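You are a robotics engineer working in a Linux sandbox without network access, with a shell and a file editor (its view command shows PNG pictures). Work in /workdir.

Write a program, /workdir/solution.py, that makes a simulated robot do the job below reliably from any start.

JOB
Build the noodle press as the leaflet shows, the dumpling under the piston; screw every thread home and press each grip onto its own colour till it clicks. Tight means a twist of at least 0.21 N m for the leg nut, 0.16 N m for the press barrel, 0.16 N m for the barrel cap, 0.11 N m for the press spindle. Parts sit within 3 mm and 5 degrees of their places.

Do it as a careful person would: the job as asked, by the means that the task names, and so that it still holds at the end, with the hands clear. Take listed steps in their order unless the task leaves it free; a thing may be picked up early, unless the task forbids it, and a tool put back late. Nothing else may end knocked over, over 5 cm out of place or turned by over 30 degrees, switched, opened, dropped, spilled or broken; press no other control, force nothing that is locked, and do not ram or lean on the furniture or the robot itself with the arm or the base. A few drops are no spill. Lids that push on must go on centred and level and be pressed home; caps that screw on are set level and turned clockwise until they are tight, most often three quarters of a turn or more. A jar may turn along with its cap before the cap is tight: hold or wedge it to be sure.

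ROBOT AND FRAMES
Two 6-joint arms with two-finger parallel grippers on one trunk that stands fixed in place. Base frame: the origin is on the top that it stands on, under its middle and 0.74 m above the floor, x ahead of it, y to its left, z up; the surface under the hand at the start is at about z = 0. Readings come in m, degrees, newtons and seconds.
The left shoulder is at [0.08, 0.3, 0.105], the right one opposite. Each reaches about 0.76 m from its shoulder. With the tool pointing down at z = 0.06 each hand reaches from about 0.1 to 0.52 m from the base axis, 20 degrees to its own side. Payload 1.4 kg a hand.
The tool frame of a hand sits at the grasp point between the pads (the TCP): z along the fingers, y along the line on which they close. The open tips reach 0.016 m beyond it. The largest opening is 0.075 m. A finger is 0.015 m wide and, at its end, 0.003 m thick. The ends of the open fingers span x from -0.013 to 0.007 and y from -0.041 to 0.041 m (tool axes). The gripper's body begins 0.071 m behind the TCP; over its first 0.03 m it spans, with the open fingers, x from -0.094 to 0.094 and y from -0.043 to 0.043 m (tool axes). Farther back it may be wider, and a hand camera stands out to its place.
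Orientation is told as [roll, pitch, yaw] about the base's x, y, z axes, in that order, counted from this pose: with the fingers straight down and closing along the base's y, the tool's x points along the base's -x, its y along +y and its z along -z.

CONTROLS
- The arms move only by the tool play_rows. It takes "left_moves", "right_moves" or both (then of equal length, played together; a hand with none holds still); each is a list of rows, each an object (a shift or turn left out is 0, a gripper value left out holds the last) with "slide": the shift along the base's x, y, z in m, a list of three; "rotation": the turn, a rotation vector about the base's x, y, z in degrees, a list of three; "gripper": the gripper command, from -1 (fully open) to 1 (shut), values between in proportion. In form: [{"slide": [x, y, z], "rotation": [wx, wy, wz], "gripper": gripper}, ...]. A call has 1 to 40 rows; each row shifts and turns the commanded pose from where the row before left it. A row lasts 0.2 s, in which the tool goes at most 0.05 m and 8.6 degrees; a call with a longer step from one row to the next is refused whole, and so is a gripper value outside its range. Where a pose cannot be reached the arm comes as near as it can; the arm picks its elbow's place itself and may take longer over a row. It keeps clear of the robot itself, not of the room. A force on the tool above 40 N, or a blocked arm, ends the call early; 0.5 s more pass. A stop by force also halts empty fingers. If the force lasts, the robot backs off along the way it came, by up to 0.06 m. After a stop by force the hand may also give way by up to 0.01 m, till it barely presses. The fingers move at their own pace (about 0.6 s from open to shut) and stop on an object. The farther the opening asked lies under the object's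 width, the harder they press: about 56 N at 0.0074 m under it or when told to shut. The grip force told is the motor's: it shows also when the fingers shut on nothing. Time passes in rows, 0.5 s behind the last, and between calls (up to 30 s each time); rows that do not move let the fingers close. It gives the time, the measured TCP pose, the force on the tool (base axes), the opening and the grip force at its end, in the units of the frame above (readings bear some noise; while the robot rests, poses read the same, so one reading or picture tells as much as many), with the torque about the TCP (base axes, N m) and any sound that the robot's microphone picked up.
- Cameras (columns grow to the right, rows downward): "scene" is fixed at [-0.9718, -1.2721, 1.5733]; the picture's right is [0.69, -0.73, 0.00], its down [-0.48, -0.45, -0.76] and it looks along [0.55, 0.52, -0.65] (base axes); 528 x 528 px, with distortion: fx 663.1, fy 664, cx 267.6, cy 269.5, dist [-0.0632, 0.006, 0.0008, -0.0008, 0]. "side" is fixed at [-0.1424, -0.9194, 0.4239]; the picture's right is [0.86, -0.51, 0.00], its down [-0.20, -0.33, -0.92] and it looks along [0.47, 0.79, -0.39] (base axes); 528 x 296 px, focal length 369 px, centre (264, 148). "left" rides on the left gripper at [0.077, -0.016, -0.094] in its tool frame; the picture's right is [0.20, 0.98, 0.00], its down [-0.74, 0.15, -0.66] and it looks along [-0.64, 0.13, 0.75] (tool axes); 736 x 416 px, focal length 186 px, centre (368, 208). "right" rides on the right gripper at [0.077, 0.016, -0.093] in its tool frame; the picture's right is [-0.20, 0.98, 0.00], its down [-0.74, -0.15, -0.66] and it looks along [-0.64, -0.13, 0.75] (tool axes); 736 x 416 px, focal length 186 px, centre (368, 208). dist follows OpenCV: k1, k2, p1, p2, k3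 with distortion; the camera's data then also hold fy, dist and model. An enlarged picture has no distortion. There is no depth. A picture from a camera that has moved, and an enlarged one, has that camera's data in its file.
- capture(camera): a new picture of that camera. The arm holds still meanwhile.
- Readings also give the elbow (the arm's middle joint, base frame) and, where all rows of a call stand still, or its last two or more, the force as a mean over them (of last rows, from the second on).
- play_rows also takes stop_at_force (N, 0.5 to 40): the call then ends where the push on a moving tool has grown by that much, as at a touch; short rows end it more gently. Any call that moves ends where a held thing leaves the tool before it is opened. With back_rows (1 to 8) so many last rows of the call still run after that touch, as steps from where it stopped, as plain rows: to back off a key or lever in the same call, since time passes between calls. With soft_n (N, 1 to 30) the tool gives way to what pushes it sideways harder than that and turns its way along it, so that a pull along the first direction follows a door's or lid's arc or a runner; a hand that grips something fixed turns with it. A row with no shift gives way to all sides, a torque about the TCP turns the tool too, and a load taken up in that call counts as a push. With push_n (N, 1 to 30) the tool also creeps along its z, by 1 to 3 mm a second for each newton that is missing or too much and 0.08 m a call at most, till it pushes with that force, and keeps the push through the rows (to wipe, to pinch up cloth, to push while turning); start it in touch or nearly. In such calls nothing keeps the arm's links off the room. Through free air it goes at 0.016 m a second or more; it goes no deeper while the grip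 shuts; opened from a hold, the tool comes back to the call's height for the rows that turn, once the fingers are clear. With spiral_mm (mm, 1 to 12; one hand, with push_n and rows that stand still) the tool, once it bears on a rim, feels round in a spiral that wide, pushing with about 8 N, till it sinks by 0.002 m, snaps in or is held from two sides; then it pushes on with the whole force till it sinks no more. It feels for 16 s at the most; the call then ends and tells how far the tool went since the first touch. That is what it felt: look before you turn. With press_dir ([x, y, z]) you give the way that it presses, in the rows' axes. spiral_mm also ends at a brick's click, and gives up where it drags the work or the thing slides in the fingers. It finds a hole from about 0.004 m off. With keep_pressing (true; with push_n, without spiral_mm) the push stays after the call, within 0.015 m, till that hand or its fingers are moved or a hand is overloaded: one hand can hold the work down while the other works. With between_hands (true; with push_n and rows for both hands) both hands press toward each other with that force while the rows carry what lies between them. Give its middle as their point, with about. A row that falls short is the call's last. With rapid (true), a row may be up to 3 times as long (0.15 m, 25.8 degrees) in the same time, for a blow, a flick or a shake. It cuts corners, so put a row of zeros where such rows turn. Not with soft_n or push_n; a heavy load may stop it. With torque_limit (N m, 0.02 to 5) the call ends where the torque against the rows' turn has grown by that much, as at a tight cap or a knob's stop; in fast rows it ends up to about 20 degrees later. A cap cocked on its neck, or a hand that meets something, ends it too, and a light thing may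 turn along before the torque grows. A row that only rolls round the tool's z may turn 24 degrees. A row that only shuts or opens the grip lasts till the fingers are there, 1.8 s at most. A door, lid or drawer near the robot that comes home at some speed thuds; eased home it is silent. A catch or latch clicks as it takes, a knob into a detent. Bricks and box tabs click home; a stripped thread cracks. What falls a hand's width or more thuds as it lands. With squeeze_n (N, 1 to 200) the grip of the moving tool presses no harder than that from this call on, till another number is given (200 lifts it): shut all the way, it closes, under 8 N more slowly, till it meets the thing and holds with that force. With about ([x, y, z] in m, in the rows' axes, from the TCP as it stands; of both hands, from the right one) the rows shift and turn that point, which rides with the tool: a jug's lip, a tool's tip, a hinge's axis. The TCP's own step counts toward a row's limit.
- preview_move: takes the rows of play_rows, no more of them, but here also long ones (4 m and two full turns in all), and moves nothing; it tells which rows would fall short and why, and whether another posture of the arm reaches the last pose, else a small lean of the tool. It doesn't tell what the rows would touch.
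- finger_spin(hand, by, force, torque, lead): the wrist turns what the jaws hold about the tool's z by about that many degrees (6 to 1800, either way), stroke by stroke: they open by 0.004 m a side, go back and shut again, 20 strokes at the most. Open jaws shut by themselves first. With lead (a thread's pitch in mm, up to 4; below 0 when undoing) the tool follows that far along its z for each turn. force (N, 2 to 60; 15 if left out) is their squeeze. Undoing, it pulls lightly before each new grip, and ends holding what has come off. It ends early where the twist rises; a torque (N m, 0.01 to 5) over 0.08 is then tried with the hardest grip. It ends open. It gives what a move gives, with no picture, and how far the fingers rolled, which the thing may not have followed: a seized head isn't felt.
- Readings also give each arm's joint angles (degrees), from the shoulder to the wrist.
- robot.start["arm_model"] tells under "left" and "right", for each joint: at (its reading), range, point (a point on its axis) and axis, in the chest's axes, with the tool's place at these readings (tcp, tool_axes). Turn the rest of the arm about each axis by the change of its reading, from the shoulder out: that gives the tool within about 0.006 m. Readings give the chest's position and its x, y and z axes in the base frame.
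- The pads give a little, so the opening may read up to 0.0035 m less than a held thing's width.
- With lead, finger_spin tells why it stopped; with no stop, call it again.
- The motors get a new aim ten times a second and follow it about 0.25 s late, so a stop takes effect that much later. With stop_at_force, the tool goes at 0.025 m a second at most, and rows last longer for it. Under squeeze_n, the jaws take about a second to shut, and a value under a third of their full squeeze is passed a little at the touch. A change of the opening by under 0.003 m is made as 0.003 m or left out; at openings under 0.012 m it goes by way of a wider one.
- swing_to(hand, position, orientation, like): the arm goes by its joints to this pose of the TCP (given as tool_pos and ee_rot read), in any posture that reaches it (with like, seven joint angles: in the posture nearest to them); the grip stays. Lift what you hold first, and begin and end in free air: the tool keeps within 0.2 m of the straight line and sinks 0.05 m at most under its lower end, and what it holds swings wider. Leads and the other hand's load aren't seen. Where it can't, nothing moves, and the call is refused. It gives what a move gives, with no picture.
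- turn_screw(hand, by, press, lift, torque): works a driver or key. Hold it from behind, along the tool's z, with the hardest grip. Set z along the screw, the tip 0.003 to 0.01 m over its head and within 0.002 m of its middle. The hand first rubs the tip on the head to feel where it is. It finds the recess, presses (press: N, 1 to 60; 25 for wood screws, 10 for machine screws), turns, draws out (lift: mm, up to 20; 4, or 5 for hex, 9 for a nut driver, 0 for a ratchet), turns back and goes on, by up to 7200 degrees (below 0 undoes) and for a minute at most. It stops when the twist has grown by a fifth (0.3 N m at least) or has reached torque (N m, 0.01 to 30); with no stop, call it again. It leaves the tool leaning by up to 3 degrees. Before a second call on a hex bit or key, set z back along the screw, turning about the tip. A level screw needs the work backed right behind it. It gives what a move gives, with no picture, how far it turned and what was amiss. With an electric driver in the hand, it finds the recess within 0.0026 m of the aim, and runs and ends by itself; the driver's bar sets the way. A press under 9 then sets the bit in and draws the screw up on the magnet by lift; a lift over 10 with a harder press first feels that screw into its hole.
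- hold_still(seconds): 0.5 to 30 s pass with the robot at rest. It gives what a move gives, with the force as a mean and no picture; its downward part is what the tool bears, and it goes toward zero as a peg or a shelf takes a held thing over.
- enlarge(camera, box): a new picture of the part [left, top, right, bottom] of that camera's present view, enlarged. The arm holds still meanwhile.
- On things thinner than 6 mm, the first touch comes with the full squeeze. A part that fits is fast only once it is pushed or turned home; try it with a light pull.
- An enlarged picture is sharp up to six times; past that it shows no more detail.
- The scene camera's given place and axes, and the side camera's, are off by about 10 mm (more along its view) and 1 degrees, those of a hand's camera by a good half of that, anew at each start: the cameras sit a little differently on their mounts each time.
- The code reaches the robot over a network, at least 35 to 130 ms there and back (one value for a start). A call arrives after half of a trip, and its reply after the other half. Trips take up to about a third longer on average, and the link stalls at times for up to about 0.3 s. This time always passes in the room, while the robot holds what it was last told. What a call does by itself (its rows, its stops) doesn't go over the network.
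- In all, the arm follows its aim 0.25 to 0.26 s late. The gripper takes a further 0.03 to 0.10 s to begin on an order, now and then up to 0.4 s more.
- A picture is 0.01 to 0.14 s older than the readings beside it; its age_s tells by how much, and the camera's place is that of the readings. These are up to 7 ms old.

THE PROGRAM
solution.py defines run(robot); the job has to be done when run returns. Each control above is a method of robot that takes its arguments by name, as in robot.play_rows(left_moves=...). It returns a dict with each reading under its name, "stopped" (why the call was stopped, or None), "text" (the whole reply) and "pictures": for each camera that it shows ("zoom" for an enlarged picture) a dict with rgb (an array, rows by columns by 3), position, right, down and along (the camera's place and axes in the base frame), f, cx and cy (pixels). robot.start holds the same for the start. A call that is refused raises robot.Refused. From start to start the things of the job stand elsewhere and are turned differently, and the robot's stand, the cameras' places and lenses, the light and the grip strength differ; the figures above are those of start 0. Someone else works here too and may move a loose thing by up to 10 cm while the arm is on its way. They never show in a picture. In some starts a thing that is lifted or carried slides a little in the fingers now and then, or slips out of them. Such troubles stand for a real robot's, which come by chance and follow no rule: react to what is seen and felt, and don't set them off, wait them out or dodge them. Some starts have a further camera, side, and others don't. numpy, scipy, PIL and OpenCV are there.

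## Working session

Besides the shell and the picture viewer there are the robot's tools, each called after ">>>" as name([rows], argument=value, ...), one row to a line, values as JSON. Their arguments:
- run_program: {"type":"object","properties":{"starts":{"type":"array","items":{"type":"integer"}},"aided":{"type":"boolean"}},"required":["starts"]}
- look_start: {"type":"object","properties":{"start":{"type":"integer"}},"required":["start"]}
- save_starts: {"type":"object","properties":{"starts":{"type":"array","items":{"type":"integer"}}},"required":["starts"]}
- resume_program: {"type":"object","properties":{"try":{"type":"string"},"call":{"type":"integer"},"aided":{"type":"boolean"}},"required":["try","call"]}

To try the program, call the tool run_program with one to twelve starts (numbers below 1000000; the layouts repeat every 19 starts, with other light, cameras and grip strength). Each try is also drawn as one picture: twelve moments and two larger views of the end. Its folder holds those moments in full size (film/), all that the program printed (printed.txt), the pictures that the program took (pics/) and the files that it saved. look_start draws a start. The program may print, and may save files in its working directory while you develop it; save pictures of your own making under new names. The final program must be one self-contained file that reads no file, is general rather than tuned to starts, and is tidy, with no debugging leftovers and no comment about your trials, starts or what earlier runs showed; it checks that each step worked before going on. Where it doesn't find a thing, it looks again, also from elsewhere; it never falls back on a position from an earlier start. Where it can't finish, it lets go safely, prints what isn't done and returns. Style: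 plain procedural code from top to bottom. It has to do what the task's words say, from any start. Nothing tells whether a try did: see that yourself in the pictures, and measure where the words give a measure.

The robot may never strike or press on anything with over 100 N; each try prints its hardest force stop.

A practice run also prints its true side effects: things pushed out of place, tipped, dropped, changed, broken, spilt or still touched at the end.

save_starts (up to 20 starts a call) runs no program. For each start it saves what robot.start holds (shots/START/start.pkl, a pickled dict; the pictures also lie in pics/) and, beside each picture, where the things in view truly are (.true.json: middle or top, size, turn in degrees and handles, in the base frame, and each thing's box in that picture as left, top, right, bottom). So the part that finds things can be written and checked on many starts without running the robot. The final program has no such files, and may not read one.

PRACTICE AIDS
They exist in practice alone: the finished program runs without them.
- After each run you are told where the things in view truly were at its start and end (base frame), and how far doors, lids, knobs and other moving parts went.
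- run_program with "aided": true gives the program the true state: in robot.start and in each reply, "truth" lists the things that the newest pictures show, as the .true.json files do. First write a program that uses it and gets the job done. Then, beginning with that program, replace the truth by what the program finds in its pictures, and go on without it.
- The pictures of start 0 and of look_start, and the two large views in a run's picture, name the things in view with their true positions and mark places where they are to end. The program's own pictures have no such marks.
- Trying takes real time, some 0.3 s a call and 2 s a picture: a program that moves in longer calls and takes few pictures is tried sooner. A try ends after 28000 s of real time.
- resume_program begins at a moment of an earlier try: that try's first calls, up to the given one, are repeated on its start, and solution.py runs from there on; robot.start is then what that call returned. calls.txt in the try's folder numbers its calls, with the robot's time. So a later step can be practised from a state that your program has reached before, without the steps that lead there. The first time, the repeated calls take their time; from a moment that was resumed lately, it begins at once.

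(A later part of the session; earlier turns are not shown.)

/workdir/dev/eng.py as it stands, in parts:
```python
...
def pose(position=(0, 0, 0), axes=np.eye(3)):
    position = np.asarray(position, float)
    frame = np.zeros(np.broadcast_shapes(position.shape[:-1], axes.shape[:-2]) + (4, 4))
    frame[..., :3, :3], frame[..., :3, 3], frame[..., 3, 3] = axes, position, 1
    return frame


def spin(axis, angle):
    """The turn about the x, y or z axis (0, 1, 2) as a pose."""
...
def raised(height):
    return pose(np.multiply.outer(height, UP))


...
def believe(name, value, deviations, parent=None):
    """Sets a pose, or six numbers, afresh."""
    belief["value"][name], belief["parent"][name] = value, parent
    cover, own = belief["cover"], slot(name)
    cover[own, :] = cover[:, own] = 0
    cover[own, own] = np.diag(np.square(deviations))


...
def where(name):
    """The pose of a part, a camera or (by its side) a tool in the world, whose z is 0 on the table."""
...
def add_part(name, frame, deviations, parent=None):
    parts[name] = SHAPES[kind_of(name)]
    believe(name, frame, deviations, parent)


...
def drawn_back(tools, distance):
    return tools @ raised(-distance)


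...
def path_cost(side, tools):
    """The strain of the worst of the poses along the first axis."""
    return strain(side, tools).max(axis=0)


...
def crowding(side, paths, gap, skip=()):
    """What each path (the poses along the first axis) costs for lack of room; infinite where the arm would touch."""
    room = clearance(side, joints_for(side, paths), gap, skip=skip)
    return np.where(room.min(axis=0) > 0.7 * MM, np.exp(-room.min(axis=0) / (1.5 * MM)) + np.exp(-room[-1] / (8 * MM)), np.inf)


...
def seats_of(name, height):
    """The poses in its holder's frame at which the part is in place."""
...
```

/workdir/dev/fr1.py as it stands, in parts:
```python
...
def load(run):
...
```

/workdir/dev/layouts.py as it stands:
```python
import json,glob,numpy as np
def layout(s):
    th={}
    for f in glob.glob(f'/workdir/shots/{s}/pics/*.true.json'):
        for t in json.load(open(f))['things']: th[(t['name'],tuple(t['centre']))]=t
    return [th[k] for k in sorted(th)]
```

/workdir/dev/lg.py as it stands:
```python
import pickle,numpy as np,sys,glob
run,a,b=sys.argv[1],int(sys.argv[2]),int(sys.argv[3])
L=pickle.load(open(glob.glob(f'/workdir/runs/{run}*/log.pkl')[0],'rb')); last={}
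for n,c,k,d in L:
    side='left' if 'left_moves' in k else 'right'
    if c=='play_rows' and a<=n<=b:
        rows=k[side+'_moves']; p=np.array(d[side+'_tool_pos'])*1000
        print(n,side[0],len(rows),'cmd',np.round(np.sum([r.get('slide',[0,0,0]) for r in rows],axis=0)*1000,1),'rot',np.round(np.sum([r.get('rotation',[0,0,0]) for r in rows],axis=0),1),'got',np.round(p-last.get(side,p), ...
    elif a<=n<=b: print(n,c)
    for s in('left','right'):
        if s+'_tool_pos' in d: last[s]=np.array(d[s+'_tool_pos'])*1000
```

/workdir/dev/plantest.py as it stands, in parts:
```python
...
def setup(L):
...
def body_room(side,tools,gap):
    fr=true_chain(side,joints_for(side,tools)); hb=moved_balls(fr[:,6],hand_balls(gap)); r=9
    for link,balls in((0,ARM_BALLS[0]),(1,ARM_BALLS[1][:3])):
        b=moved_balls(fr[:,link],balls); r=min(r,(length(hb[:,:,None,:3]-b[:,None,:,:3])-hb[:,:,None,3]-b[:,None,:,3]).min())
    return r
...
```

```bash
cd /workdir && cat > dev/tt.py <<'E'
import pickle,numpy as np,sys,glob
run,a,b=sys.argv[1],int(sys.argv[2]),int(sys.argv[3]); words=sys.argv[4:]
L=pickle.load(open(glob.glob(f'/workdir/runs/{run}*/log.pkl')[0],'rb'))
for n,c,k,d in L:
    if a<=n<=b and d.get('truth'):
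        print(n,c[:4],' | '.join('%s %s y%.0f t%s z%s'%(w,t['centre'][:2],t['yaw'],t['tilt'],t['foot_top_z'][0]) for w in words for t in d['truth'] if w in t['name']))
E
python dev/tt.py 065 1157 1168 "press base" "press barrel" "barrel cap" "press spindle"; python dev/tt.py 065 1210 1216 "press base" "press barrel" "barrel cap" "press spindle"; python dev/lg.py 065 1157 1161 j | cut -c1-90,200-300
```

```text
1157 play press base [0.188, -0.054] y107 t0 z0.0 | press barrel [0.187, -0.054] y87 t0 z0.094 | barrel cap [0.187, -0.054] y102 t0 z0.162 | press spindle [0.187, -0.054] y101 t0 z0.168
1158 play press base [0.188, -0.054] y107 t0 z0.0 | press barrel [0.187, -0.054] y87 t0 z0.094 | barrel cap [0.187, -0.054] y102 t0 z0.162 | press spindle [0.187, -0.054] y101 t0 z0.168
1159 play press base [0.188, -0.054] y107 t0 z0.0 | press barrel [0.187, -0.054] y87 t0 z0.094 | barrel cap [0.187, -0.054] y102 t0 z0.162 | press spindle [0.187, -0.054] y111 t0 z0.168
1160 play press base [0.188, -0.054] y107 t0 z0.0 | press barrel [0.187, -0.054] y87 t0 z0.094 | barrel cap [0.187, -0.054] y102 t0 z0.162 | press spindle [0.187, -0.054] y122 t0 z0.168
1161 play press base [0.188, -0.054] y107 t0 z0.0 | press barrel [0.187, -0.054] y87 t0 z0.094 | barrel cap [0.187, -0.054] y102 t0 z0.162 | press spindle [0.187, -0.055] y125 t0 z0.168
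1163 play press base [0.188, -0.054] y107 t0 z0.0 | press barrel [0.187, -0.054] y87 t0 z0.094 | barrel cap [0.187, -0.054] y102 t0 z0.162 | press spindle [0.187, -0.054] y125 t0 z0.168
1164 play press base [0.188, -0.054] y107 t0 z0.0 | press barrel [0.187, -0.054] y87 t0 z0.094 | barrel cap [0.187, -0.054] y102 t0 z0.162 | press spindle [0.187, -0.054] y126 t0 z0.168
1165 play press base [0.188, -0.054] y107 t0 z0.0 | press barrel [0.187, -0.054] y87 t0 z0.094 | barrel cap [0.187, -0.054] y102 t0 z0.162 | press spindle [0.187, -0.054] y126 t0 z0.168
1166 play press base [0.188, -0.054] y107 t0 z0.0 | press barrel [0.187, -0.054] y87 t0 z0.094 | barrel cap [0.187, -0.054] y102 t0 z0.162 | press spindle [0.187, -0.054] y125 t0 z0.168
1167 play press base [0.188, -0.055] y107 t0 z0.0 | press barrel [0.187, -0.055] y87 t0 z0.094 | barrel cap [0.187, -0.055] y102 t0 z0.162 | press spindle [0.187, -0.055] y111 t0 z0.168
1168 prev press base [0.188, -0.055] y107 t0 z0.0 | press barrel [0.187, -0.055] y87 t0 z0.094 | barrel cap [0.187, -0.055] y102 t0 z0.162 | press spindle [0.187, -0.055] y111 t0 z0.168
1210 play press base [0.188, -0.055] y107 t0 z0.0 | press barrel [0.187, -0.055] y87 t0 z0.094 | barrel cap [0.187, -0.055] y102 t0 z0.162 | press spindle [0.187, -0.055] y108 t0 z0.168
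1211 play press base [0.188, -0.055] y107 t0 z0.0 | press barrel [0.187, -0.055] y87 t0 z0.094 | barrel cap [0.187, -0.055] y102 t0 z0.162 | press spindle [0.187, -0.055] y108 t0 z0.168
1212 play press base [0.188, -0.055] y107 t0 z0.0 | press barrel [0.187, -0.055] y87 t0 z0.094 | barrel cap [0.187, -0.055] y102 t0 z0.162 | press spindle [0.187, -0.055] y117 t0 z0.168
1213 play press base [0.188, -0.055] y107 t0 z0.0 | press barrel [0.187, -0.055] y87 t0 z0.094 | barrel cap [0.187, -0.055] y102 t0 z0.162 | press spindle [0.187, -0.055] y121 t0 z0.168
1214 play press base [0.188, -0.055] y107 t0 z0.0 | press barrel [0.187, -0.055] y87 t0 z0.094 | barrel cap [0.187, -0.056] y102 t0 z0.162 | press spindle [0.187, -0.056] y118 t0 z0.168
1216 play press base [0.188, -0.055] y107 t0 z0.0 | press barrel [0.187, -0.055] y87 t0 z0.094 | barrel cap [0.187, -0.055] y102 t0 z0.162 | press spindle [0.187, -0.055] y120 t0 z0.168
1157 r 4 cmd [-1.   0.6 -4.4] rot [0.  0.  0.2] got [ 0.5 -0.6 -2.1] F [-0.6, 1.8, 0.9] ga
1158 r 4 cmd [ 0.7 -0.7 -3. ] rot [ 0.1 -0.4 -0.5] got [-0.6  0.5 -1.3] F [1.1, -0.4, 1.7]
1159 r 12 cmd [0 0 0] rot [0 0 0] got [ 7.6  3.3 -8.9] F [-3.0, -4.2, 9.2] gap 0.0198  {'p5  18  89   1]
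1160 r 12 cmd [0 0 0] rot [0 0 0] got [ 8.7  4.9 -6.2] F [1.8, -4.3, 15.7] gap 0.0198  {'p   5  90   0]
1161 r 12 cmd [0 0 0] rot [0 0 0] got [ 3.3  3.3 -7.2] F [4.2, -0.7, 23.7] gap 0.0198  {'p -11  90  -1]
```

View /workdir/pics/a.png

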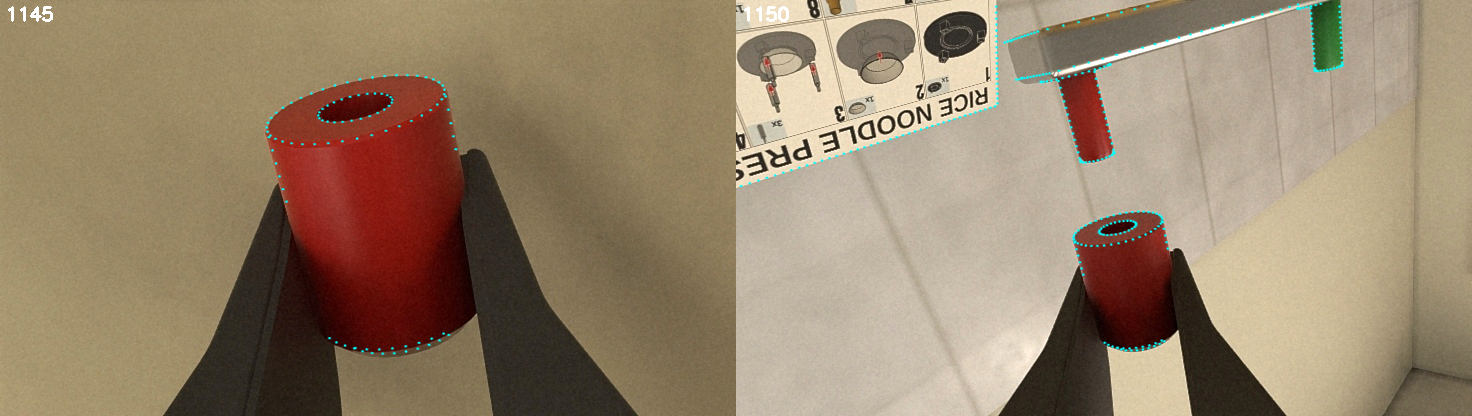

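```bash
cd /workdir && cat > dev/tq.py <<'E'
import pickle,numpy as np,sys,glob
run,a,b,word=sys.argv[1],int(sys.argv[2]),int(sys.argv[3]),sys.argv[4]
L=pickle.load(open(glob.glob(f'/workdir/runs/{run}*/log.pkl')[0],'rb'))
for n,c,k,d in L:
    side='left' if 'left_moves' in k else 'right'
    if c=='play_rows' and a<=n<=b:
        rows=k[side+'_moves']
        print(n,len(rows),'rot',np.round(np.sum([r.get('rotation',[0,0,0]) for r in rows],axis=0),1),'F',d[side+'_wrist_force'],'T',d[side+'_ft_torque'],'gap %.1f/%.0f'%(d[side+'_finger_gap']*1000,d[side+'_finger_force']),np.round(d[side+'_joint angles'],1)[[0,1,3,4,5,6]],[t['yaw'] for t in d.get('truth',[]) if t['name'] in word.split(',')],(d['stopped'] or '')[:20])
E
python dev/tq.py 065 1114 1124 "press spindle,barrel cap,press base"; grep -B12 "DONE cap\|DONE barrel\|DONE nut 2" runs/065*/trace.txt | cut -c1-130 | grep -v "^==\|height"
```

```text
1114 9 rot [-18.1   5.6   8.2] F [-1.6, -0.8, -1.6] T [0.05, 0.01, -0.03] gap 31.0/0 [ 48.1 -13.5  96.4  81.6  55.5 -95.2] [107.0, 102.0, 144.0] 
1115 8 rot [ -3.8  -2.8 -80.7] F [-1.4, -0.3, 0.7] T [-0.01, 0.27, -0.17] gap 19.4/16 [ 61.7 -22.1 104.6  63.8  80.2 -48.8] [107.0, 102.0, 108.0] stopped in row 5 (ri
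1116 1 rot [0 0 0] F [-0.7, 0.7, -0.8] T [-0.01, -0.01, -0.04] gap 30.2/0 [ 61.6 -22.  104.6  63.9  79.5 -50.5] [107.0, 102.0, 108.0] 
1118 5 rot [-0.3 24.4  0.3] F [-0.7, 0.8, -0.3] T [0.0, -0.07, -0.04] gap 30.2/0 [ 46.9  -9.2  92.1  79.6  55.8 -55.8] [107.0, 102.0, 108.0] 
1119 1 rot [0 0 0] F [-0.9, -0.4, -0.9] T [-0.02, -0.01, -0.15] gap 15.7/55 [ 47.   -9.2  92.1  79.5  55.8 -55.7] [107.0, 102.0, 109.0] 
1120 5 rot [ 0.2 -1.3 -5.2] F [2.5, 0.5, 2.9] T [-0.24, 0.07, 0.27] gap 15.7/55 [ 47.7 -11.1  94.   76.6  57.1 -51.2] [107.0, 102.0, 106.0] 
1121 5 rot [ 0.2 -0.6 -5.1] F [3.3, 0.0, 2.8] T [-0.26, 0.07, 0.23] gap 15.7/54 [ 48.8 -13.5  96.4  72.9  59.9 -44.6] [107.0, 102.0, 102.0] 
1122 5 rot [-0.  -0.6 -5.4] F [5.9, -1.1, 1.9] T [-0.19, 0.48, 1.14] gap 16.0/55 [ 50.4 -15.6  98.4  70.   62.7 -41.4] [107.0, 102.0, 101.0] 
1123 1 rot [0 0 0] F [2.2, 0.6, 1.3] T [0.02, 0.05, 0.03] gap 28.0/0 [ 50.4 -15.7  98.4  69.3  63.5 -36.8] [107.0, 102.0, 101.0] 
1124 4 rot [-0.1  0.8  1.1] F [-1.3, 0.1, -2.4] T [0.03, -0.02, -0.05] gap 28.0/0 [ 45.7 -15.5  90.1  79.4  61.5 -41.7] [107.0, 102.0, 101.0] 
   [456 t633] wind 219/220 tilt 6 z97.4 F[2 0 3] T0.07 g26.7 [([0.205, 0.026], 78.0, 1, 0.097)]
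   [458 t642] wind 224/225 tilt 6 z96.6 F[2 2 2] T0.08 g27.2 [([0.206, 0.025], -143.0, 1, 0.097)]
   [461 t651] wind 214/215 tilt 6 z96.3 F[1 1 2] T0.04 g27.2 [([0.206, 0.026], 5.0, 2, 0.096)]
   [463 t660] wind 219/220 tilt 6 z95.5 F[1 0 1] T0.05 g25.4 [([0.206, 0.026], 155.0, 2, 0.095)]
   [466 t669] wind 219/220 tilt 6 z94.3 F[2 1 0] T0.06 g25.4 [([0.206, 0.026], -66.0, 1, 0.094)]
   [470] stopped in row 15 (right hand): the torque grew by the amount asked; the commanded pose is now the measured one
   [470 t680] wind 218/225 tilt 7 z93.6 F[-2 -2  0] T-0.08 g26.7 [([0.205, 0.024], 80.0, 0, 0.094)]
   [475 t688] wind 3/5 tilt 8 z93.7 F[-1 -6  0] T0.36 g26.6 [([0.205, 0.024], 77.0, 0, 0.094)]
   [476 t690] wind 5/5 tilt 8 z93.7 F[-1 -6  0] T0.51 g26.6 [([0.205, 0.024], 72.0, 0, 0.094)]
[479 t694] DONE nut 2 [([0.205, 0.024], 72.0, 0, 0.094)]
--
   [659 t978] wind 184/185 tilt 8 z99.2 F[0 1 1] T0.07 g54.9 [([0.187, -0.054], -97.0, 0, 0.099)]
   [664 t990] wind 189/190 tilt 8 z98.2 F[ 1 -4  5] T0.07 g54.2 [([0.187, -0.054], 73.0, 0, 0.098)]
   [670 t1002] wind 194/195 tilt 8 z97.1 F[ 1 -3  1] T0.12 g54.7 [([0.187, -0.054], -121.0, 0, 0.097)]
   [675 t1014] wind 199/200 tilt 8 z96.0 F[ 2 -5  2] T0.09 g54.1 [([0.187, -0.054], 41.0, 0, 0.096)]
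   [678 t1024] wind 204/205 tilt 8 z95.0 F[-1  1  1] T0.05 g53.9 [([0.187, -0.054], -164.0, 0, 0.095)]
   [683] stopped in row 10 (left hand): the torque grew by the amount asked; the commanded pose is now the measured one
   [683 t1035] wind 106/205 tilt 8 z94.4 F[ 0  4 -1] T-0.35 g54.6 [([0.187, -0.054], 90.0, 0, 0.094)]
   [691 t1045] wind 2/5 tilt 8 z94.3 F[-2  1  0] T0.36 g53.8 [([0.187, -0.054], 89.0, 0, 0.094)]
   [692 t1047] wind 3/5 tilt 8 z94.3 F[-7  7  0] T0.85 g53.8 [([0.187, -0.055], 87.0, 0, 0.094)]
[696 t1053] DONE barrel [([0.187, -0.054], 87.0, 0, 0.094)]
--
   [880 t1315] wind 134/135 tilt 28 z162.4 F[-1 -2  1] T0.04 g61.4 [([0.187, -0.054], -6.0, 0, 0.163)]
   [883 t1323] wind 134/135 tilt 28 z161.7 F[-1 -3  0] T0.07 g60.5 [([0.187, -0.054], -131.0, 0, 0.163)]
   [887] stopped in row 10 (right hand): the torque grew by the amount asked; the commanded pose is now the measured one
   [887 t1331] wind 133/135 tilt 28 z161.0 F[0 2 2] T-0.06 g60.5 [([0.187, -0.054], 119.0, 0, 0.162)]
   [895 t1339] looked from elsewhere cap 0.62 [([0.187, -0.054], 119.0, 0, 0.162)]
   [903 t1352] wind 4/5 tilt 23 z161.6 F[2 0 2] T0.25 g60.5 [([0.187, -0.054], 115.0, 0, 0.162)]
   [904 t1353] wind 6/5 tilt 23 z161.6 F[4 2 4] T0.31 g60.5 [([0.187, -0.054], 109.0, 0, 0.162)]
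   [905 t1355] wind 4/5 tilt 23 z161.5 F[4 0 3] T0.34 g60.5 [([0.187, -0.054], 104.0, 0, 0.162)]
   [906 t1357] wind 3/5 tilt 23 z161.5 F[ 5 -1  2] T0.94 g60.5 [([0.187, -0.054], 102.0, 0, 0.162)]
[908 t1359] DONE cap [([0.187, -0.054], 102.0, 0, 0.162)]
```

View /workdir/runs/065_start2/film.png

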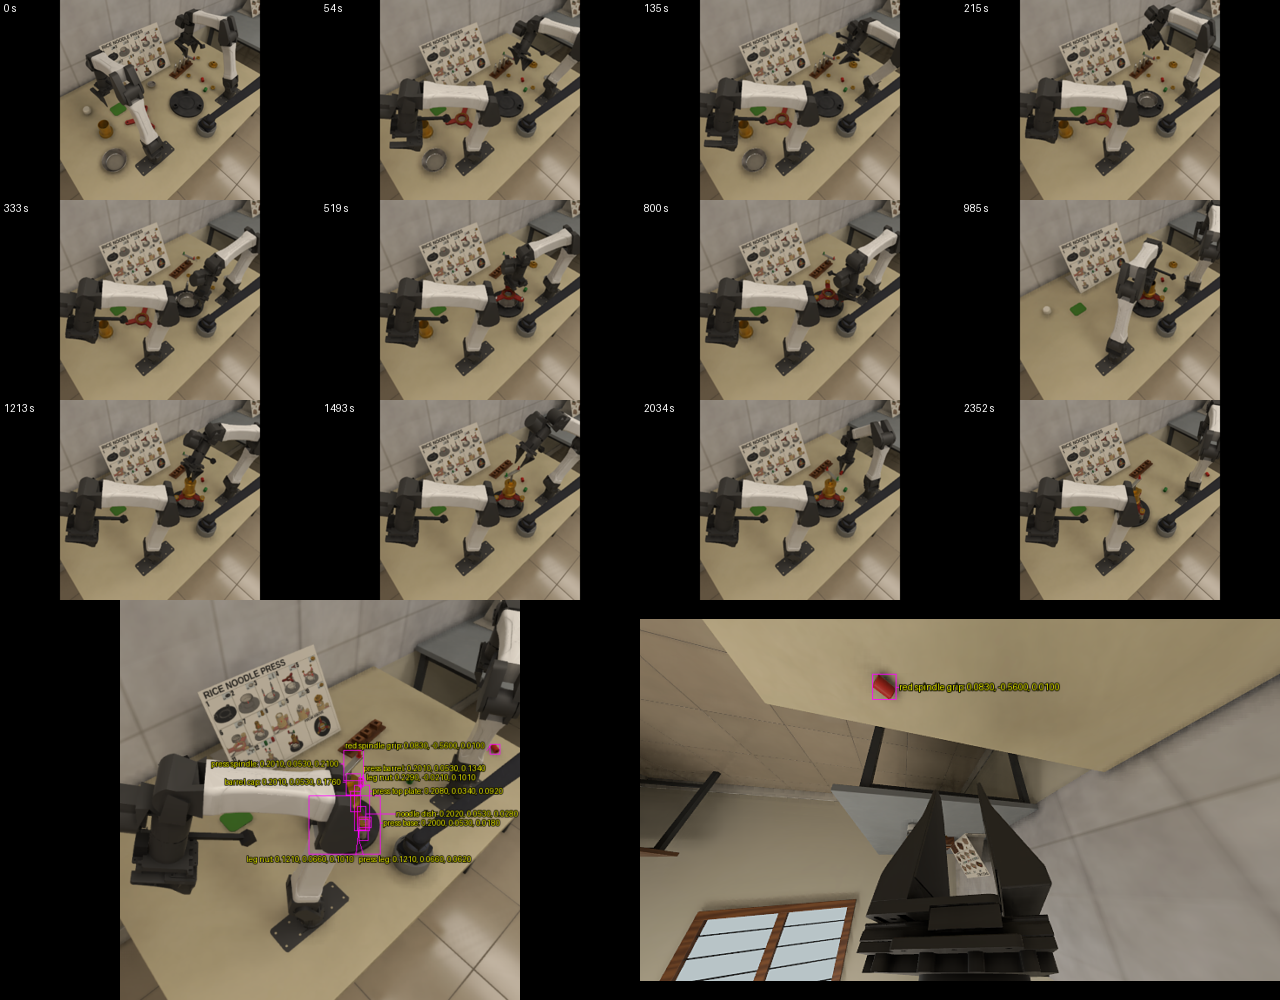

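```bash
cd /workdir; cat dev/plantest.py; grep -n "^PAD\|^WIDEST\|^PIN_X\|^JOINT_LOW\|^JOINT_HIGH\|^DOWNWARD" src/*.py; grep -n '"spindle"\|grip"' -A2 src/p2_shapes.py
```

```text
import sys; sys.path.insert(0,'/workdir/dev')
from harness import *
from layouts import layout
import copy
rng=np.random.default_rng(int(os.environ.get('SEED',0)))
def setup(L):
    belief.update({"value": {}, "parent": {}, "slot": {}, "cover": np.zeros((6 * SLOTS, 6 * SLOTS))}); parts.clear()
    rig.update({"floor": 0.0, "unrest": 0.0, "done": [], "mat": np.zeros((0, 3)), "misses": {}, "last seen": {}, "taken from": {}})
    for side in SIDES:
        doubt_arm(side); arms[side].update(gap=.03,slack=np.zeros(6),joints=np.zeros(6)); note_joints(side,posture(side,-60,.22,.24,22,0))
    add_part("pole", pose(-ROOT["left"]), FIXED, "left root")
    for number, side in enumerate(SIDES, 1): add_part(f"mount {number}", raised(-ROOT[side][2]), FIXED, side + " root")
    for n,T in truth_poses(layout(L)).items(): add_part(n,T,FIXED)
    add_part('leaflet',pose([.56,where('base')[1,3],0]),FIXED)
    sp=where('spindle')[:3,3]; far=max((where('leg %d'%k)[:3,3] for k in (1,2,3)),key=lambda p:length(p-sp)); u=(far-sp)*[1,1,0]/length((far-sp)[:2])
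    add_part('rack',pose((sp+u*.081)*[1,1,0])@spin(2,np.arctan2(u[1],u[0])-np.pi/2),FIXED)
    for n in ('spindle','leg 1','leg 2','leg 3'): attach(n,'rack')
def body_room(side,tools,gap):
    fr=true_chain(side,joints_for(side,tools)); hb=moved_balls(fr[:,6],hand_balls(gap)); r=9
    for link,balls in((0,ARM_BALLS[0]),(1,ARM_BALLS[1][:3])):
        b=moved_balls(fr[:,link],balls); r=min(r,(length(hb[:,:,None,:3]-b[:,None,:,:3])-hb[:,:,None,3]-b[:,None,:,3]).min())
    return r
eng.permitted=lambda side,tools,gap: body_room(side,tools,gap)>.005
LOG=[]
def take(name,plan):
    LOG.append('%s c%.1f/%.1f t%.0f'%(plan['side'][0],plan['cost'],plan['placing'],lean(where(name)@plan['grasp']@DOWNWARD)/DEG))
    s=plan['side']; arms[s]['joints']=joints_for(s,where(name)@plan['grasp']); arms[s]['gap']=plan['width']; attach(name,s)
def hover(side,name,goals,rise,sweep=0.):
    w=reachable_goals(side,name,goals,rise,sweep)
    if not len(w): raise Trouble('hover')
    arms[side]['joints']=posture(side,-60,.22,.24,22,0); return w[0]
def set_down(side,name,frames):
    f=frames[hover(side,name,frames,.02)]; believe(name,come_to_rest(name,f),FIXED); LOG.append('down %.0f'%(lean(f)/DEG))
eng.take,eng.hover,eng.set_down=take,hover,set_down
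def drop(name,tip,a,b):
    for _ in range(200):
        p=(a+(b-a)*rng.uniform(0,1.1)+rng.normal(size=3)*.04)*[1,1,0]
        f=pose(p)@spin(2,rng.uniform(0,7))@on_table(name,spin(0,tip*DEG))
        pts=apply(f,np.vstack([parts[name]['corners'],np.vstack(parts[name]['edges'])[:,:3]]))
        if all(distance_to(m,apply(inverse(where(o)),pts)).min()>.001 for o,m in parts.items() if o!=name) and length(p[:2]-where('base')[:2,3])>.1: return f
def build(L,falls):
    setup(L); res=[]
    for name,holder,h in STEPS:
        if name not in parts: print('missing',name); add_part(name,pose([.3,0.6,0]),FIXED)
        seats=seats_of(name,h); home=where(name); seat=seats[0]
        for tip in ([None] if not falls else [t for t in TIPS[kind_of(name)] if not(t==180 and name in('dish','plate'))]):
            f=home if tip is None else drop(name,tip,home[:3,3],where('base')[:3,3])
            if f is None: continue
            believe(name,f,FIXED) if tip is not None or belief['parent'][name]!='rack' else 0; LOG.clear(); t=time.time()
            for s in SIDES: arms[s]['joints']=posture(s,-60,.22,.24,22,0)
            try: side,seat=bring(name,holder,seats); ok=True
            except Trouble as e: ok=False; LOG.append(str(e))
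            gap=min(distance_to(m,apply(inverse(where(o))@f,parts[name]['corners'])).min() for o,m in parts.items() if o!=name)
            if not ok or len(LOG)>1 or 'v' in sys.argv: print(L,name,tip,'OK' if ok else 'FAIL',f[:2,3].round(2),'gap %.0f'%(gap/MM),'%.0fs'%(time.time()-t),LOG,flush=True)
        believe(name,seat,FIXED,holder); rig['done'].append(name)
if __name__=='__main__':
    for L in sys.argv[2].split(','): build(int(L),sys.argv[1]=='falls')
src/p1_arm.py:103:JOINT_LOW = np.array([-170, -86, -86, -176, -86, -116]) * DEG
src/p1_arm.py:104:JOINT_HIGH = np.array([170, 116, 83, -3, 86, 116]) * DEG
src/p1_arm.py:105:DOWNWARD = spin(1, np.pi)
src/p1_arm.py:107:WIDEST = 0.075
src/p2_shapes.py:82:PIN_X = {"red": -42.5, "green": 42.5}
src/p2_shapes.py:124:PAD = np.array([0, 0, 9 * MM])
111:    "spindle": shape(
112-        "pale", 1, block(52.3, 7.8, 53.5, 60.5, shown="top bottom"), turned([(0, 0), (4.8, 0), (5.9, 1.5), (5.9, 54)], (1,), (2,)),
113-        *[turned([(7.3, 60.5), (7.3, 62), (3.8, 62), (3.8, 79.3), (0, 79.3)], (1, 3), (2,), (x, 0)) for x in PIN_X.values()]),
114:    "red grip": grip_shape("red"),
115:    "green grip": grip_shape("green"),
116-    "rack": shape(
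117-        "brown", 2, block(30, 105, 0, 6, shown="top"), *[block(15.5, 15.5, 6, 28, (0, y), "top") for y in RACK_SLOTS]),
```

```bash
cd /workdir/dev && cat > pinch0.py <<'E'
from plantest import *
def assembled(L):
    setup(L)
    for name,holder,h in STEPS:
        if name not in parts: add_part(name,pose([.3,0.6,0]),FIXED)
        believe(name,seats_of(name,6 if name=='spindle' else h)[0],FIXED,holder); rig['done'].append(name)
if __name__=='__main__':
  for L in range(19):
    assembled(L); out=[]
    for yaw in range(0,360,30):
        belief['value']['spindle']=raised(.006)@spin(2,yaw*DEG); name='green grip'
        row=[]
        for leans in ((0,),(0,-8,8)):
            tips=np.array([s*90+l for s in(1,-1) for l in leans])
            ways=spin(2,np.arange(0,360,7.5)*DEG)[:,None]@spin(0,tips*DEG)
            grasps=(raised(.011)@ways@pose(-PAD/2)).reshape(-1,4,4)
            paths=np.array([drawn_back(where(name)@grasps,d) for d in(0,.02,.04)])
            best=np.inf
            for side in SIDES:
                c=path_cost(side,paths)+crowding(side,paths,.055)
                for k in np.argsort(c):
                    if c[k]<best and body_room(side,paths[:,k],.055)>.02: best=c[k]
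            row.append(best)
        out.append('%.1f/%.1f'%tuple(row))
    print(L,where('base')[:2,3].round(2),' '.join(out),flush=True)
E
python pinch0.py
```

```text
0 [ 0.27 -0.11] 1.8/1.3 1.2/0.9 1.1/0.9 1.3/1.2 1.5/1.5 1.3/1.3 1.2/1.1 1.0/0.8 1.2/1.0 1.3/1.3 1.6/1.5 2.1/1.5
1 [0.33 0.23] 1.1/0.8 1.3/1.2 1.9/1.9 1.9/1.9 1.3/1.2 1.1/0.8 1.4/1.0 2.1/1.4 2.3/1.6 2.3/1.6 2.1/1.4 1.4/1.0
2 [ 0.19 -0.05] 1.0/0.8 1.0/0.8 1.0/0.8 0.9/0.8 1.1/1.0 1.3/1.3 2.1/1.5 1.4/1.0 1.1/0.9 0.9/0.8 0.9/0.8 1.1/0.9
3 [ 0.34 -0.24] 1.1/0.9 1.1/0.8 1.3/1.2 1.9/1.9 1.7/1.7 1.3/1.1 1.0/0.8 1.2/0.9 1.8/1.3 2.0/1.4 2.0/1.3 1.7/1.2
4 [ 0.34 -0.14] 1.0/0.8 1.0/0.8 1.2/1.0 1.4/1.4 1.9/1.9 1.2/1.2 1.1/0.9 1.0/0.8 1.0/0.8 1.1/0.9 1.2/0.9 1.2/1.0
5 [ 0.32 -0.16] 1.4/1.0 1.0/0.8 1.2/0.9 1.4/1.4 2.1/2.1 1.5/1.5 1.3/1.0 1.0/0.8 1.3/0.9 1.8/1.3 1.9/1.3 1.9/1.3
6 [0.29 0.06] 1.2/1.1 1.0/0.8 1.0/0.8 1.1/0.9 1.1/0.9 1.1/0.9 1.0/0.9 1.0/0.8 0.9/0.8 1.0/0.9 1.0/1.0 1.2/1.2
7 [0.32 0.27] 1.5/1.0 1.3/1.2 1.9/1.9 2.2/2.2 1.3/1.3 1.3/1.0 1.7/1.2 2.4/1.7 3.0/2.0 3.2/2.1 2.7/1.9 1.9/1.4
8 [ 0.18 -0.01] 1.0/0.8 1.0/0.8 1.0/0.8 1.1/0.9 1.0/0.8 1.1/0.8 1.0/0.8 1.0/0.8 1.1/0.9 1.2/1.0 1.3/1.0 1.0/0.8
9 [ 0.37 -0.25] 1.0/0.8 1.0/0.8 1.4/1.0 1.4/1.0 1.4/1.1 1.0/0.8 1.0/0.8 1.2/0.9 1.3/1.3 2.1/2.1 1.4/1.4 1.2/0.9
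10 [0.34 0.29] 1.2/0.9 1.2/0.9 1.4/1.4 2.3/2.3 1.6/1.6 1.3/1.0 1.1/0.9 1.7/1.2 2.3/1.6 2.5/1.7 2.4/1.7 1.8/1.3
11 [ 0.36 -0.27] 1.6/1.1 1.6/1.1 1.2/0.9 1.0/0.8 1.1/0.9 1.3/1.3 1.9/1.9 1.5/1.5 1.3/1.0 1.0/0.8 1.0/0.8 1.5/1.1
12 [ 0.31 -0.14] 1.3/1.0 1.0/0.8 1.2/1.0 1.4/1.4 2.3/2.3 1.4/1.4 1.2/1.0 1.0/0.8 1.3/1.0 1.8/1.3 2.0/1.3 1.8/1.3
13 [0.41 0.2 ] 1.5/1.5 1.2/1.1 0.9/0.8 0.9/0.8 1.1/0.9 1.0/0.8 1.0/0.8 1.0/0.8 0.9/0.8 1.0/0.8 1.2/1.1 1.6/1.6
14 [0.33 0.24] 1.2/0.9 1.3/1.3 2.0/2.0 1.9/1.9 1.3/1.2 1.2/0.9 1.6/1.1 2.3/1.6 2.5/1.8 2.4/1.8 2.1/1.5 1.5/1.0
15 [0.34 0.25] 1.1/0.9 1.3/1.1 1.8/1.8 2.0/2.0 1.3/1.3 1.1/0.9 1.3/1.0 1.9/1.3 2.3/1.6 2.3/1.6 2.1/1.5 1.5/1.0
16 [ 0.34 -0.25] 1.2/0.9 1.2/0.9 1.3/1.3 2.1/2.1 1.7/1.7 1.3/1.1 1.0/0.8 1.5/1.0 2.1/1.5 2.2/1.6 2.2/1.5 1.8/1.2
17 [ 0.35 -0.23] 1.0/0.8 1.1/0.8 1.3/1.2 1.8/1.8 1.7/1.7 1.3/1.1 1.0/0.8 1.1/0.9 1.6/1.2 1.8/1.2 1.8/1.2 1.5/1.1
18 [ 0.21 -0.1 ] 1.0/0.9 0.9/0.8 1.0/0.9 1.0/1.0 1.1/1.1 1.5/1.4 1.9/1.9 2.7/1.8 1.8/1.3 1.5/1.1 1.2/1.2 1.0/1.0
```

```bash
cd /workdir && awk '/DONE cap/{exit} {print}' runs/065*/trace.txt | grep -v "wind\|height\|^==\|entered\|stopped in row" | cut -c1-135 | sed -n '1,200p' | awk '/DONE die/{f=1} f||/take|DONE|gauge|SLID|:/' 
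```

```text
  gauge [-9.33 -3.15  0.59] median 1.0 missing: []
[137 t166] take dish left cost 0.78 placing 0.53 tilt 33 [ 0.154  0.454 -0.   ]
   [153 t183] SLID dish 0.91 [-1.   4.7  4.7 -5.9 -4.8  4.8]
   [162 t197] SLID dish 0.87 [ 1.  -3.5 -5.5 -0.6  0.9 -1. ]
[171 t207] DONE dish [([0.186, -0.055], 80.0, 0, 0.014)]
[171 t207] take leg 1 right cost 0.75 placing 0.47 tilt 15 [ 0.406 -0.177  0.005]
[204 t253] DONE leg 1 [([0.246, -0.109], -43.0, 0, 0.014)]
[204 t253] take leg 2 right cost 0.59 placing 0.33 tilt 15 [ 0.411 -0.225  0.007]
[236 t293] DONE leg 2 [([0.206, 0.024], -13.0, 0, 0.014)]
[236 t293] take leg 3 right cost 0.74 placing 0.47 tilt 15 [ 0.422 -0.275  0.005]
[271 t339] DONE leg 3 [([0.111, -0.078], 17.0, 0, 0.014)]
[273 t342] take plate right cost 2.49 placing 0.83 tilt 30 [ 0.263  0.213 -0.   ]
[305 t380] DONE plate [([0.168, -0.061], 107.0, 0, 0.084)]
[327 t381] take nut 1 right cost 0.95 placing 0.62 tilt 0 [ 0.157 -0.276 -0.   ]
[407 t539] DONE nut 1 [([0.246, -0.109], 51.0, 0, 0.094)]
[407 t539] take nut 2 right cost 0.71 placing 0.44 tilt 15 [ 0.424 -0.441  0.   ]
[479 t694] DONE nut 2 [([0.205, 0.024], 72.0, 0, 0.094)]
[479 t694] take nut 3 right cost 0.67 placing 0.50 tilt 8 [ 0.337 -0.241 -0.   ]
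[558 t855] DONE nut 3 [([0.111, -0.078], -34.0, 0, 0.094)]
[558 t855] take die right cost 1.41 placing 0.76 tilt 15 [ 0.433  0.005 -0.   ]
[591 t894] DONE die [([0.187, -0.055], -176.0, 0, 0.094)]
[593 t897] take barrel left cost 0.79 placing 0.37 tilt 8 [0.319 0.404 0.   ]
[611 t918] set down barrel
   [618 t929] lowered [ 2.2  0.1 -0.4 -0.1 -0.1] F[0 2 2] T-0.06 g54.4 [([0.071, 0.1], 25.0, 0, 0.0)]
[624 t935] take barrel left cost 0.90 placing 0.50 tilt 15 [ 0.06   0.098 -0.   ]
   [646 t960] fit [ 0.8  0.2 18.8 -0.2 -0. ] [ 2.4 -0.2 18.1 -0.1  0. ] F[ 2 -4 -1] T-0.02 g54.6 [([0.189, -0.056], 88.0, 0, 0.112)]
   [652 t967] fit [ 0.2 -0.3  5.8 -0.2 -0.6] [ 0.3  0.1  6.2 -0.  -0.3] F[ 1 -4  5] T0.02 g54.4 [([0.187, -0.054], 87.0, 0, 0.1)]
[696 t1053] DONE barrel [([0.187, -0.054], 87.0, 0, 0.094)]
[696 t1053] take dumpling left cost 1.41 placing 1.01 tilt 23 [0.503 0.415 0.   ]
   [716 t1079] fit [ 0.5  0.9 89.4  0.2 -0. ] [ 0.4  1.  90.2  0.3  0.1] F[-1  0  1] T0.04 g36.2 [([0.188, -0.055], 3.0, 0, 0.187)]
   [725 t1091] lowered [ 0.2  1.2 -1.  -0.1  0.1] F[ 1 -4  1] T-0.02 g36.2 [([0.188, -0.055], 4.0, 0, 0.149)]
[731 t1096] DONE dumpling [([0.188, -0.055], 4.0, 0, 0.097)]
[733 t1110] take piston right cost 0.21 placing 0.10 tilt 0 [ 0.15  -0.426 -0.   ]
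[753 t1130] set down piston
   [760 t1139] lowered [ 2.3 -2.  -0.5 -0.3 -0.2] F[2 2 7] T-0.01 g14.6 [([0.309, -0.22], 2.0, 0, 0.0)]
[763 t1142] take piston right cost 0.75 placing 0.71 tilt 30 [ 0.303 -0.22   0.   ]
   [782 t1162] fit [ 0.8  1.  51.4 -0.1  0.1] [ 2.1  0.4 52.1 -0.7 -1.5] F[-1 -1  1] T-0.06 g14.6 [([0.187, -0.053], 48.0, 0, 0.184)]
   [795 t1181] lowered [ 1.  -0.4 -1.3 -0.3  0.1] F[1 2 3] T-0.02 g14.6 [([0.188, -0.054], 47.0, 1, 0.132)]
[798 t1184] DONE piston [([0.187, -0.054], 47.0, 0, 0.133)]
[798 t1184] take cap right cost 1.39 placing 1.14 tilt 30 [ 0.302 -0.464  0.   ]
   [817 t1209] SLID cap 0.75 [-0.   0.1 -5.7 -0.8 -1.  -0. ]
   [817 t1209] fit [-1.1  1.  19.9  0.5  0.7] [-1.5  1.2 14.2 -0.2 -0.2] F[ 0  0 -1] T-0.04 g29.0 [([0.188, -0.057], 109.0, 1, 0.176)]
   [823 t1216] fit [ 0.1  0.6  7.  -0.3 -0.2] [-0.9  1.7 10.  -0.6 -1.2] F[1 1 3] T0.01 g29.0 [([0.187, -0.055], 109.0, 3, 0.167)]
   [825 t1218] fit [-1.   0.8 17.6 -1.  -1.2] [-1.4  1.2 17.8 -1.6 -2. ] F[-2 -1 -5] T0.01 g29.0 [([0.188, -0.054], 110.0, 3, 0.174)]
   [831 t1226] SLID cap 0.61 [-1.8  1.5  0.9  4.2  4.5  0.1]
   [831 t1226] fit [ 2.2 -1.5  9.5 -1.1 -0.6] [ 0.4  0.  10.3  3.1  3.9] F[ 0 -1 12] T0.04 g29.0 [([0.187, -0.051], 110.0, 6, 0.167)]
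   [833 t1228] fit [-0.3 -0.4 14.   3.6  4.1] [-0.2  0.2 14.   3.6  4.1] F[-2 -2 -4] T-0.04 g29.0 [([0.188, -0.051], 109.0, 7, 0.169)]
   [839 t1235] fit [-0.8  2.   8.7 -0.2 -0.1] [-0.7  1.9  8.6 -0.2 -0.3] F[-2 -3  6] T-0.02 g29.0 [([0.187, -0.054], 110.0, 0, 0.168)]
   [841 t1237] fit [-1.7  1.  15.   0.3 -0. ] [-1.2  0.7 14.6 -1.  -1.3] F[-1  0 -3] T0.02 g29.0 [([0.188, -0.053], 110.0, 1, 0.173)]
   [847 t1245] SLID cap 0.54 [-2.1  1.   0.6  2.3  4.6  0.3]
   [847 t1245] fit [ 2.6 -1.3  9.7 -0.8 -0.4] [ 0.2 -0.  10.8  1.2  4.3] F[-1 -4 13] T0.04 g29.0 [([0.187, -0.051], 110.0, 6, 0.167)]
   [849 t1247] fit [-0.  -1.4 14.4  1.7  4.5] [-0.2 -1.4 14.1  1.9  4.6] F[-1 -1 -4] T0.00 g29.0 [([0.188, -0.05], 110.0, 6, 0.169)]
   [855 t1255] fit [-0.3  0.2  9.7 -0.7 -0.1] [-1.   1.  10.   1.9  0.8] F[-1 -5 10] T-0.03 g29.0 [([0.187, -0.054], 103.0, 3, 0.167)]
   [895 t1339] looked from elsewhere cap 0.62 [([0.187, -0.054], 119.0, 0, 0.162)]
```

```bash
cd /workdir && grep -n "push(\|read_way\|\"twist\"\|clicked\|push_n" src/*.py | cut -c1-150; python - <<'E'
import pickle
L=pickle.load(open('/workdir/runs/065_start2/log.pkl','rb'))
d=[x for x in L if x[0]==1160][0][3]
print([k for k in d], d.get('heard'), [l for l in d['text'].split('\n') if 'heard' in l])
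E
```

```text
src/p5_motion.py:24:        arms[side]["twist"] = reply[side + "_ft_torque"][2]
src/p5_motion.py:40:    rig["clicked"] = rig.get("clicked") or "click" in reply["text"]
src/p5_motion.py:44:            if side + "_moves" in arguments and (reply["stopped"] or "push_n" in arguments):
src/p5_motion.py:114:def read_way(side, way):
src/p5_motion.py:120:def push(side, way, force, seconds, **options):
src/p5_motion.py:123:    return order("play_rows", **{side + "_moves": rows}, push_n=force, press_dir=read_way(side, way), **options)
src/p9_screwing.py:99:        if stopped or arms[side]["twist"] > THREADS[kind_of(name)][1]:
src/pa_job.py:111:        if not rig["clicked"]:
src/pa_job.py:112:            push(side, -UP, force, 2.4)
src/pa_job.py:118:    rig["clicked"] = False
['stopped', 'text', 't', 'left_tool_pos', 'left_ee_rot', 'left_wrist_force', 'left_mean force', 'left_ft_torque', 'left_finger_gap', 'left_finger_force', 'left_joint angles', 'left_elbow', 'right_tool_pos', 'right_ee_rot', 'right_wrist_force', 'right_mean force', 'right_ft_torque', 'right_finger_gap', 'right_finger_force', 'right_joint angles', 'right_elbow', "right joints allow a turn about the tool's z of", 'chest position', 'chest axes', 'heard', 'truth', 'pictures'] snap ['heard: snap']
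```

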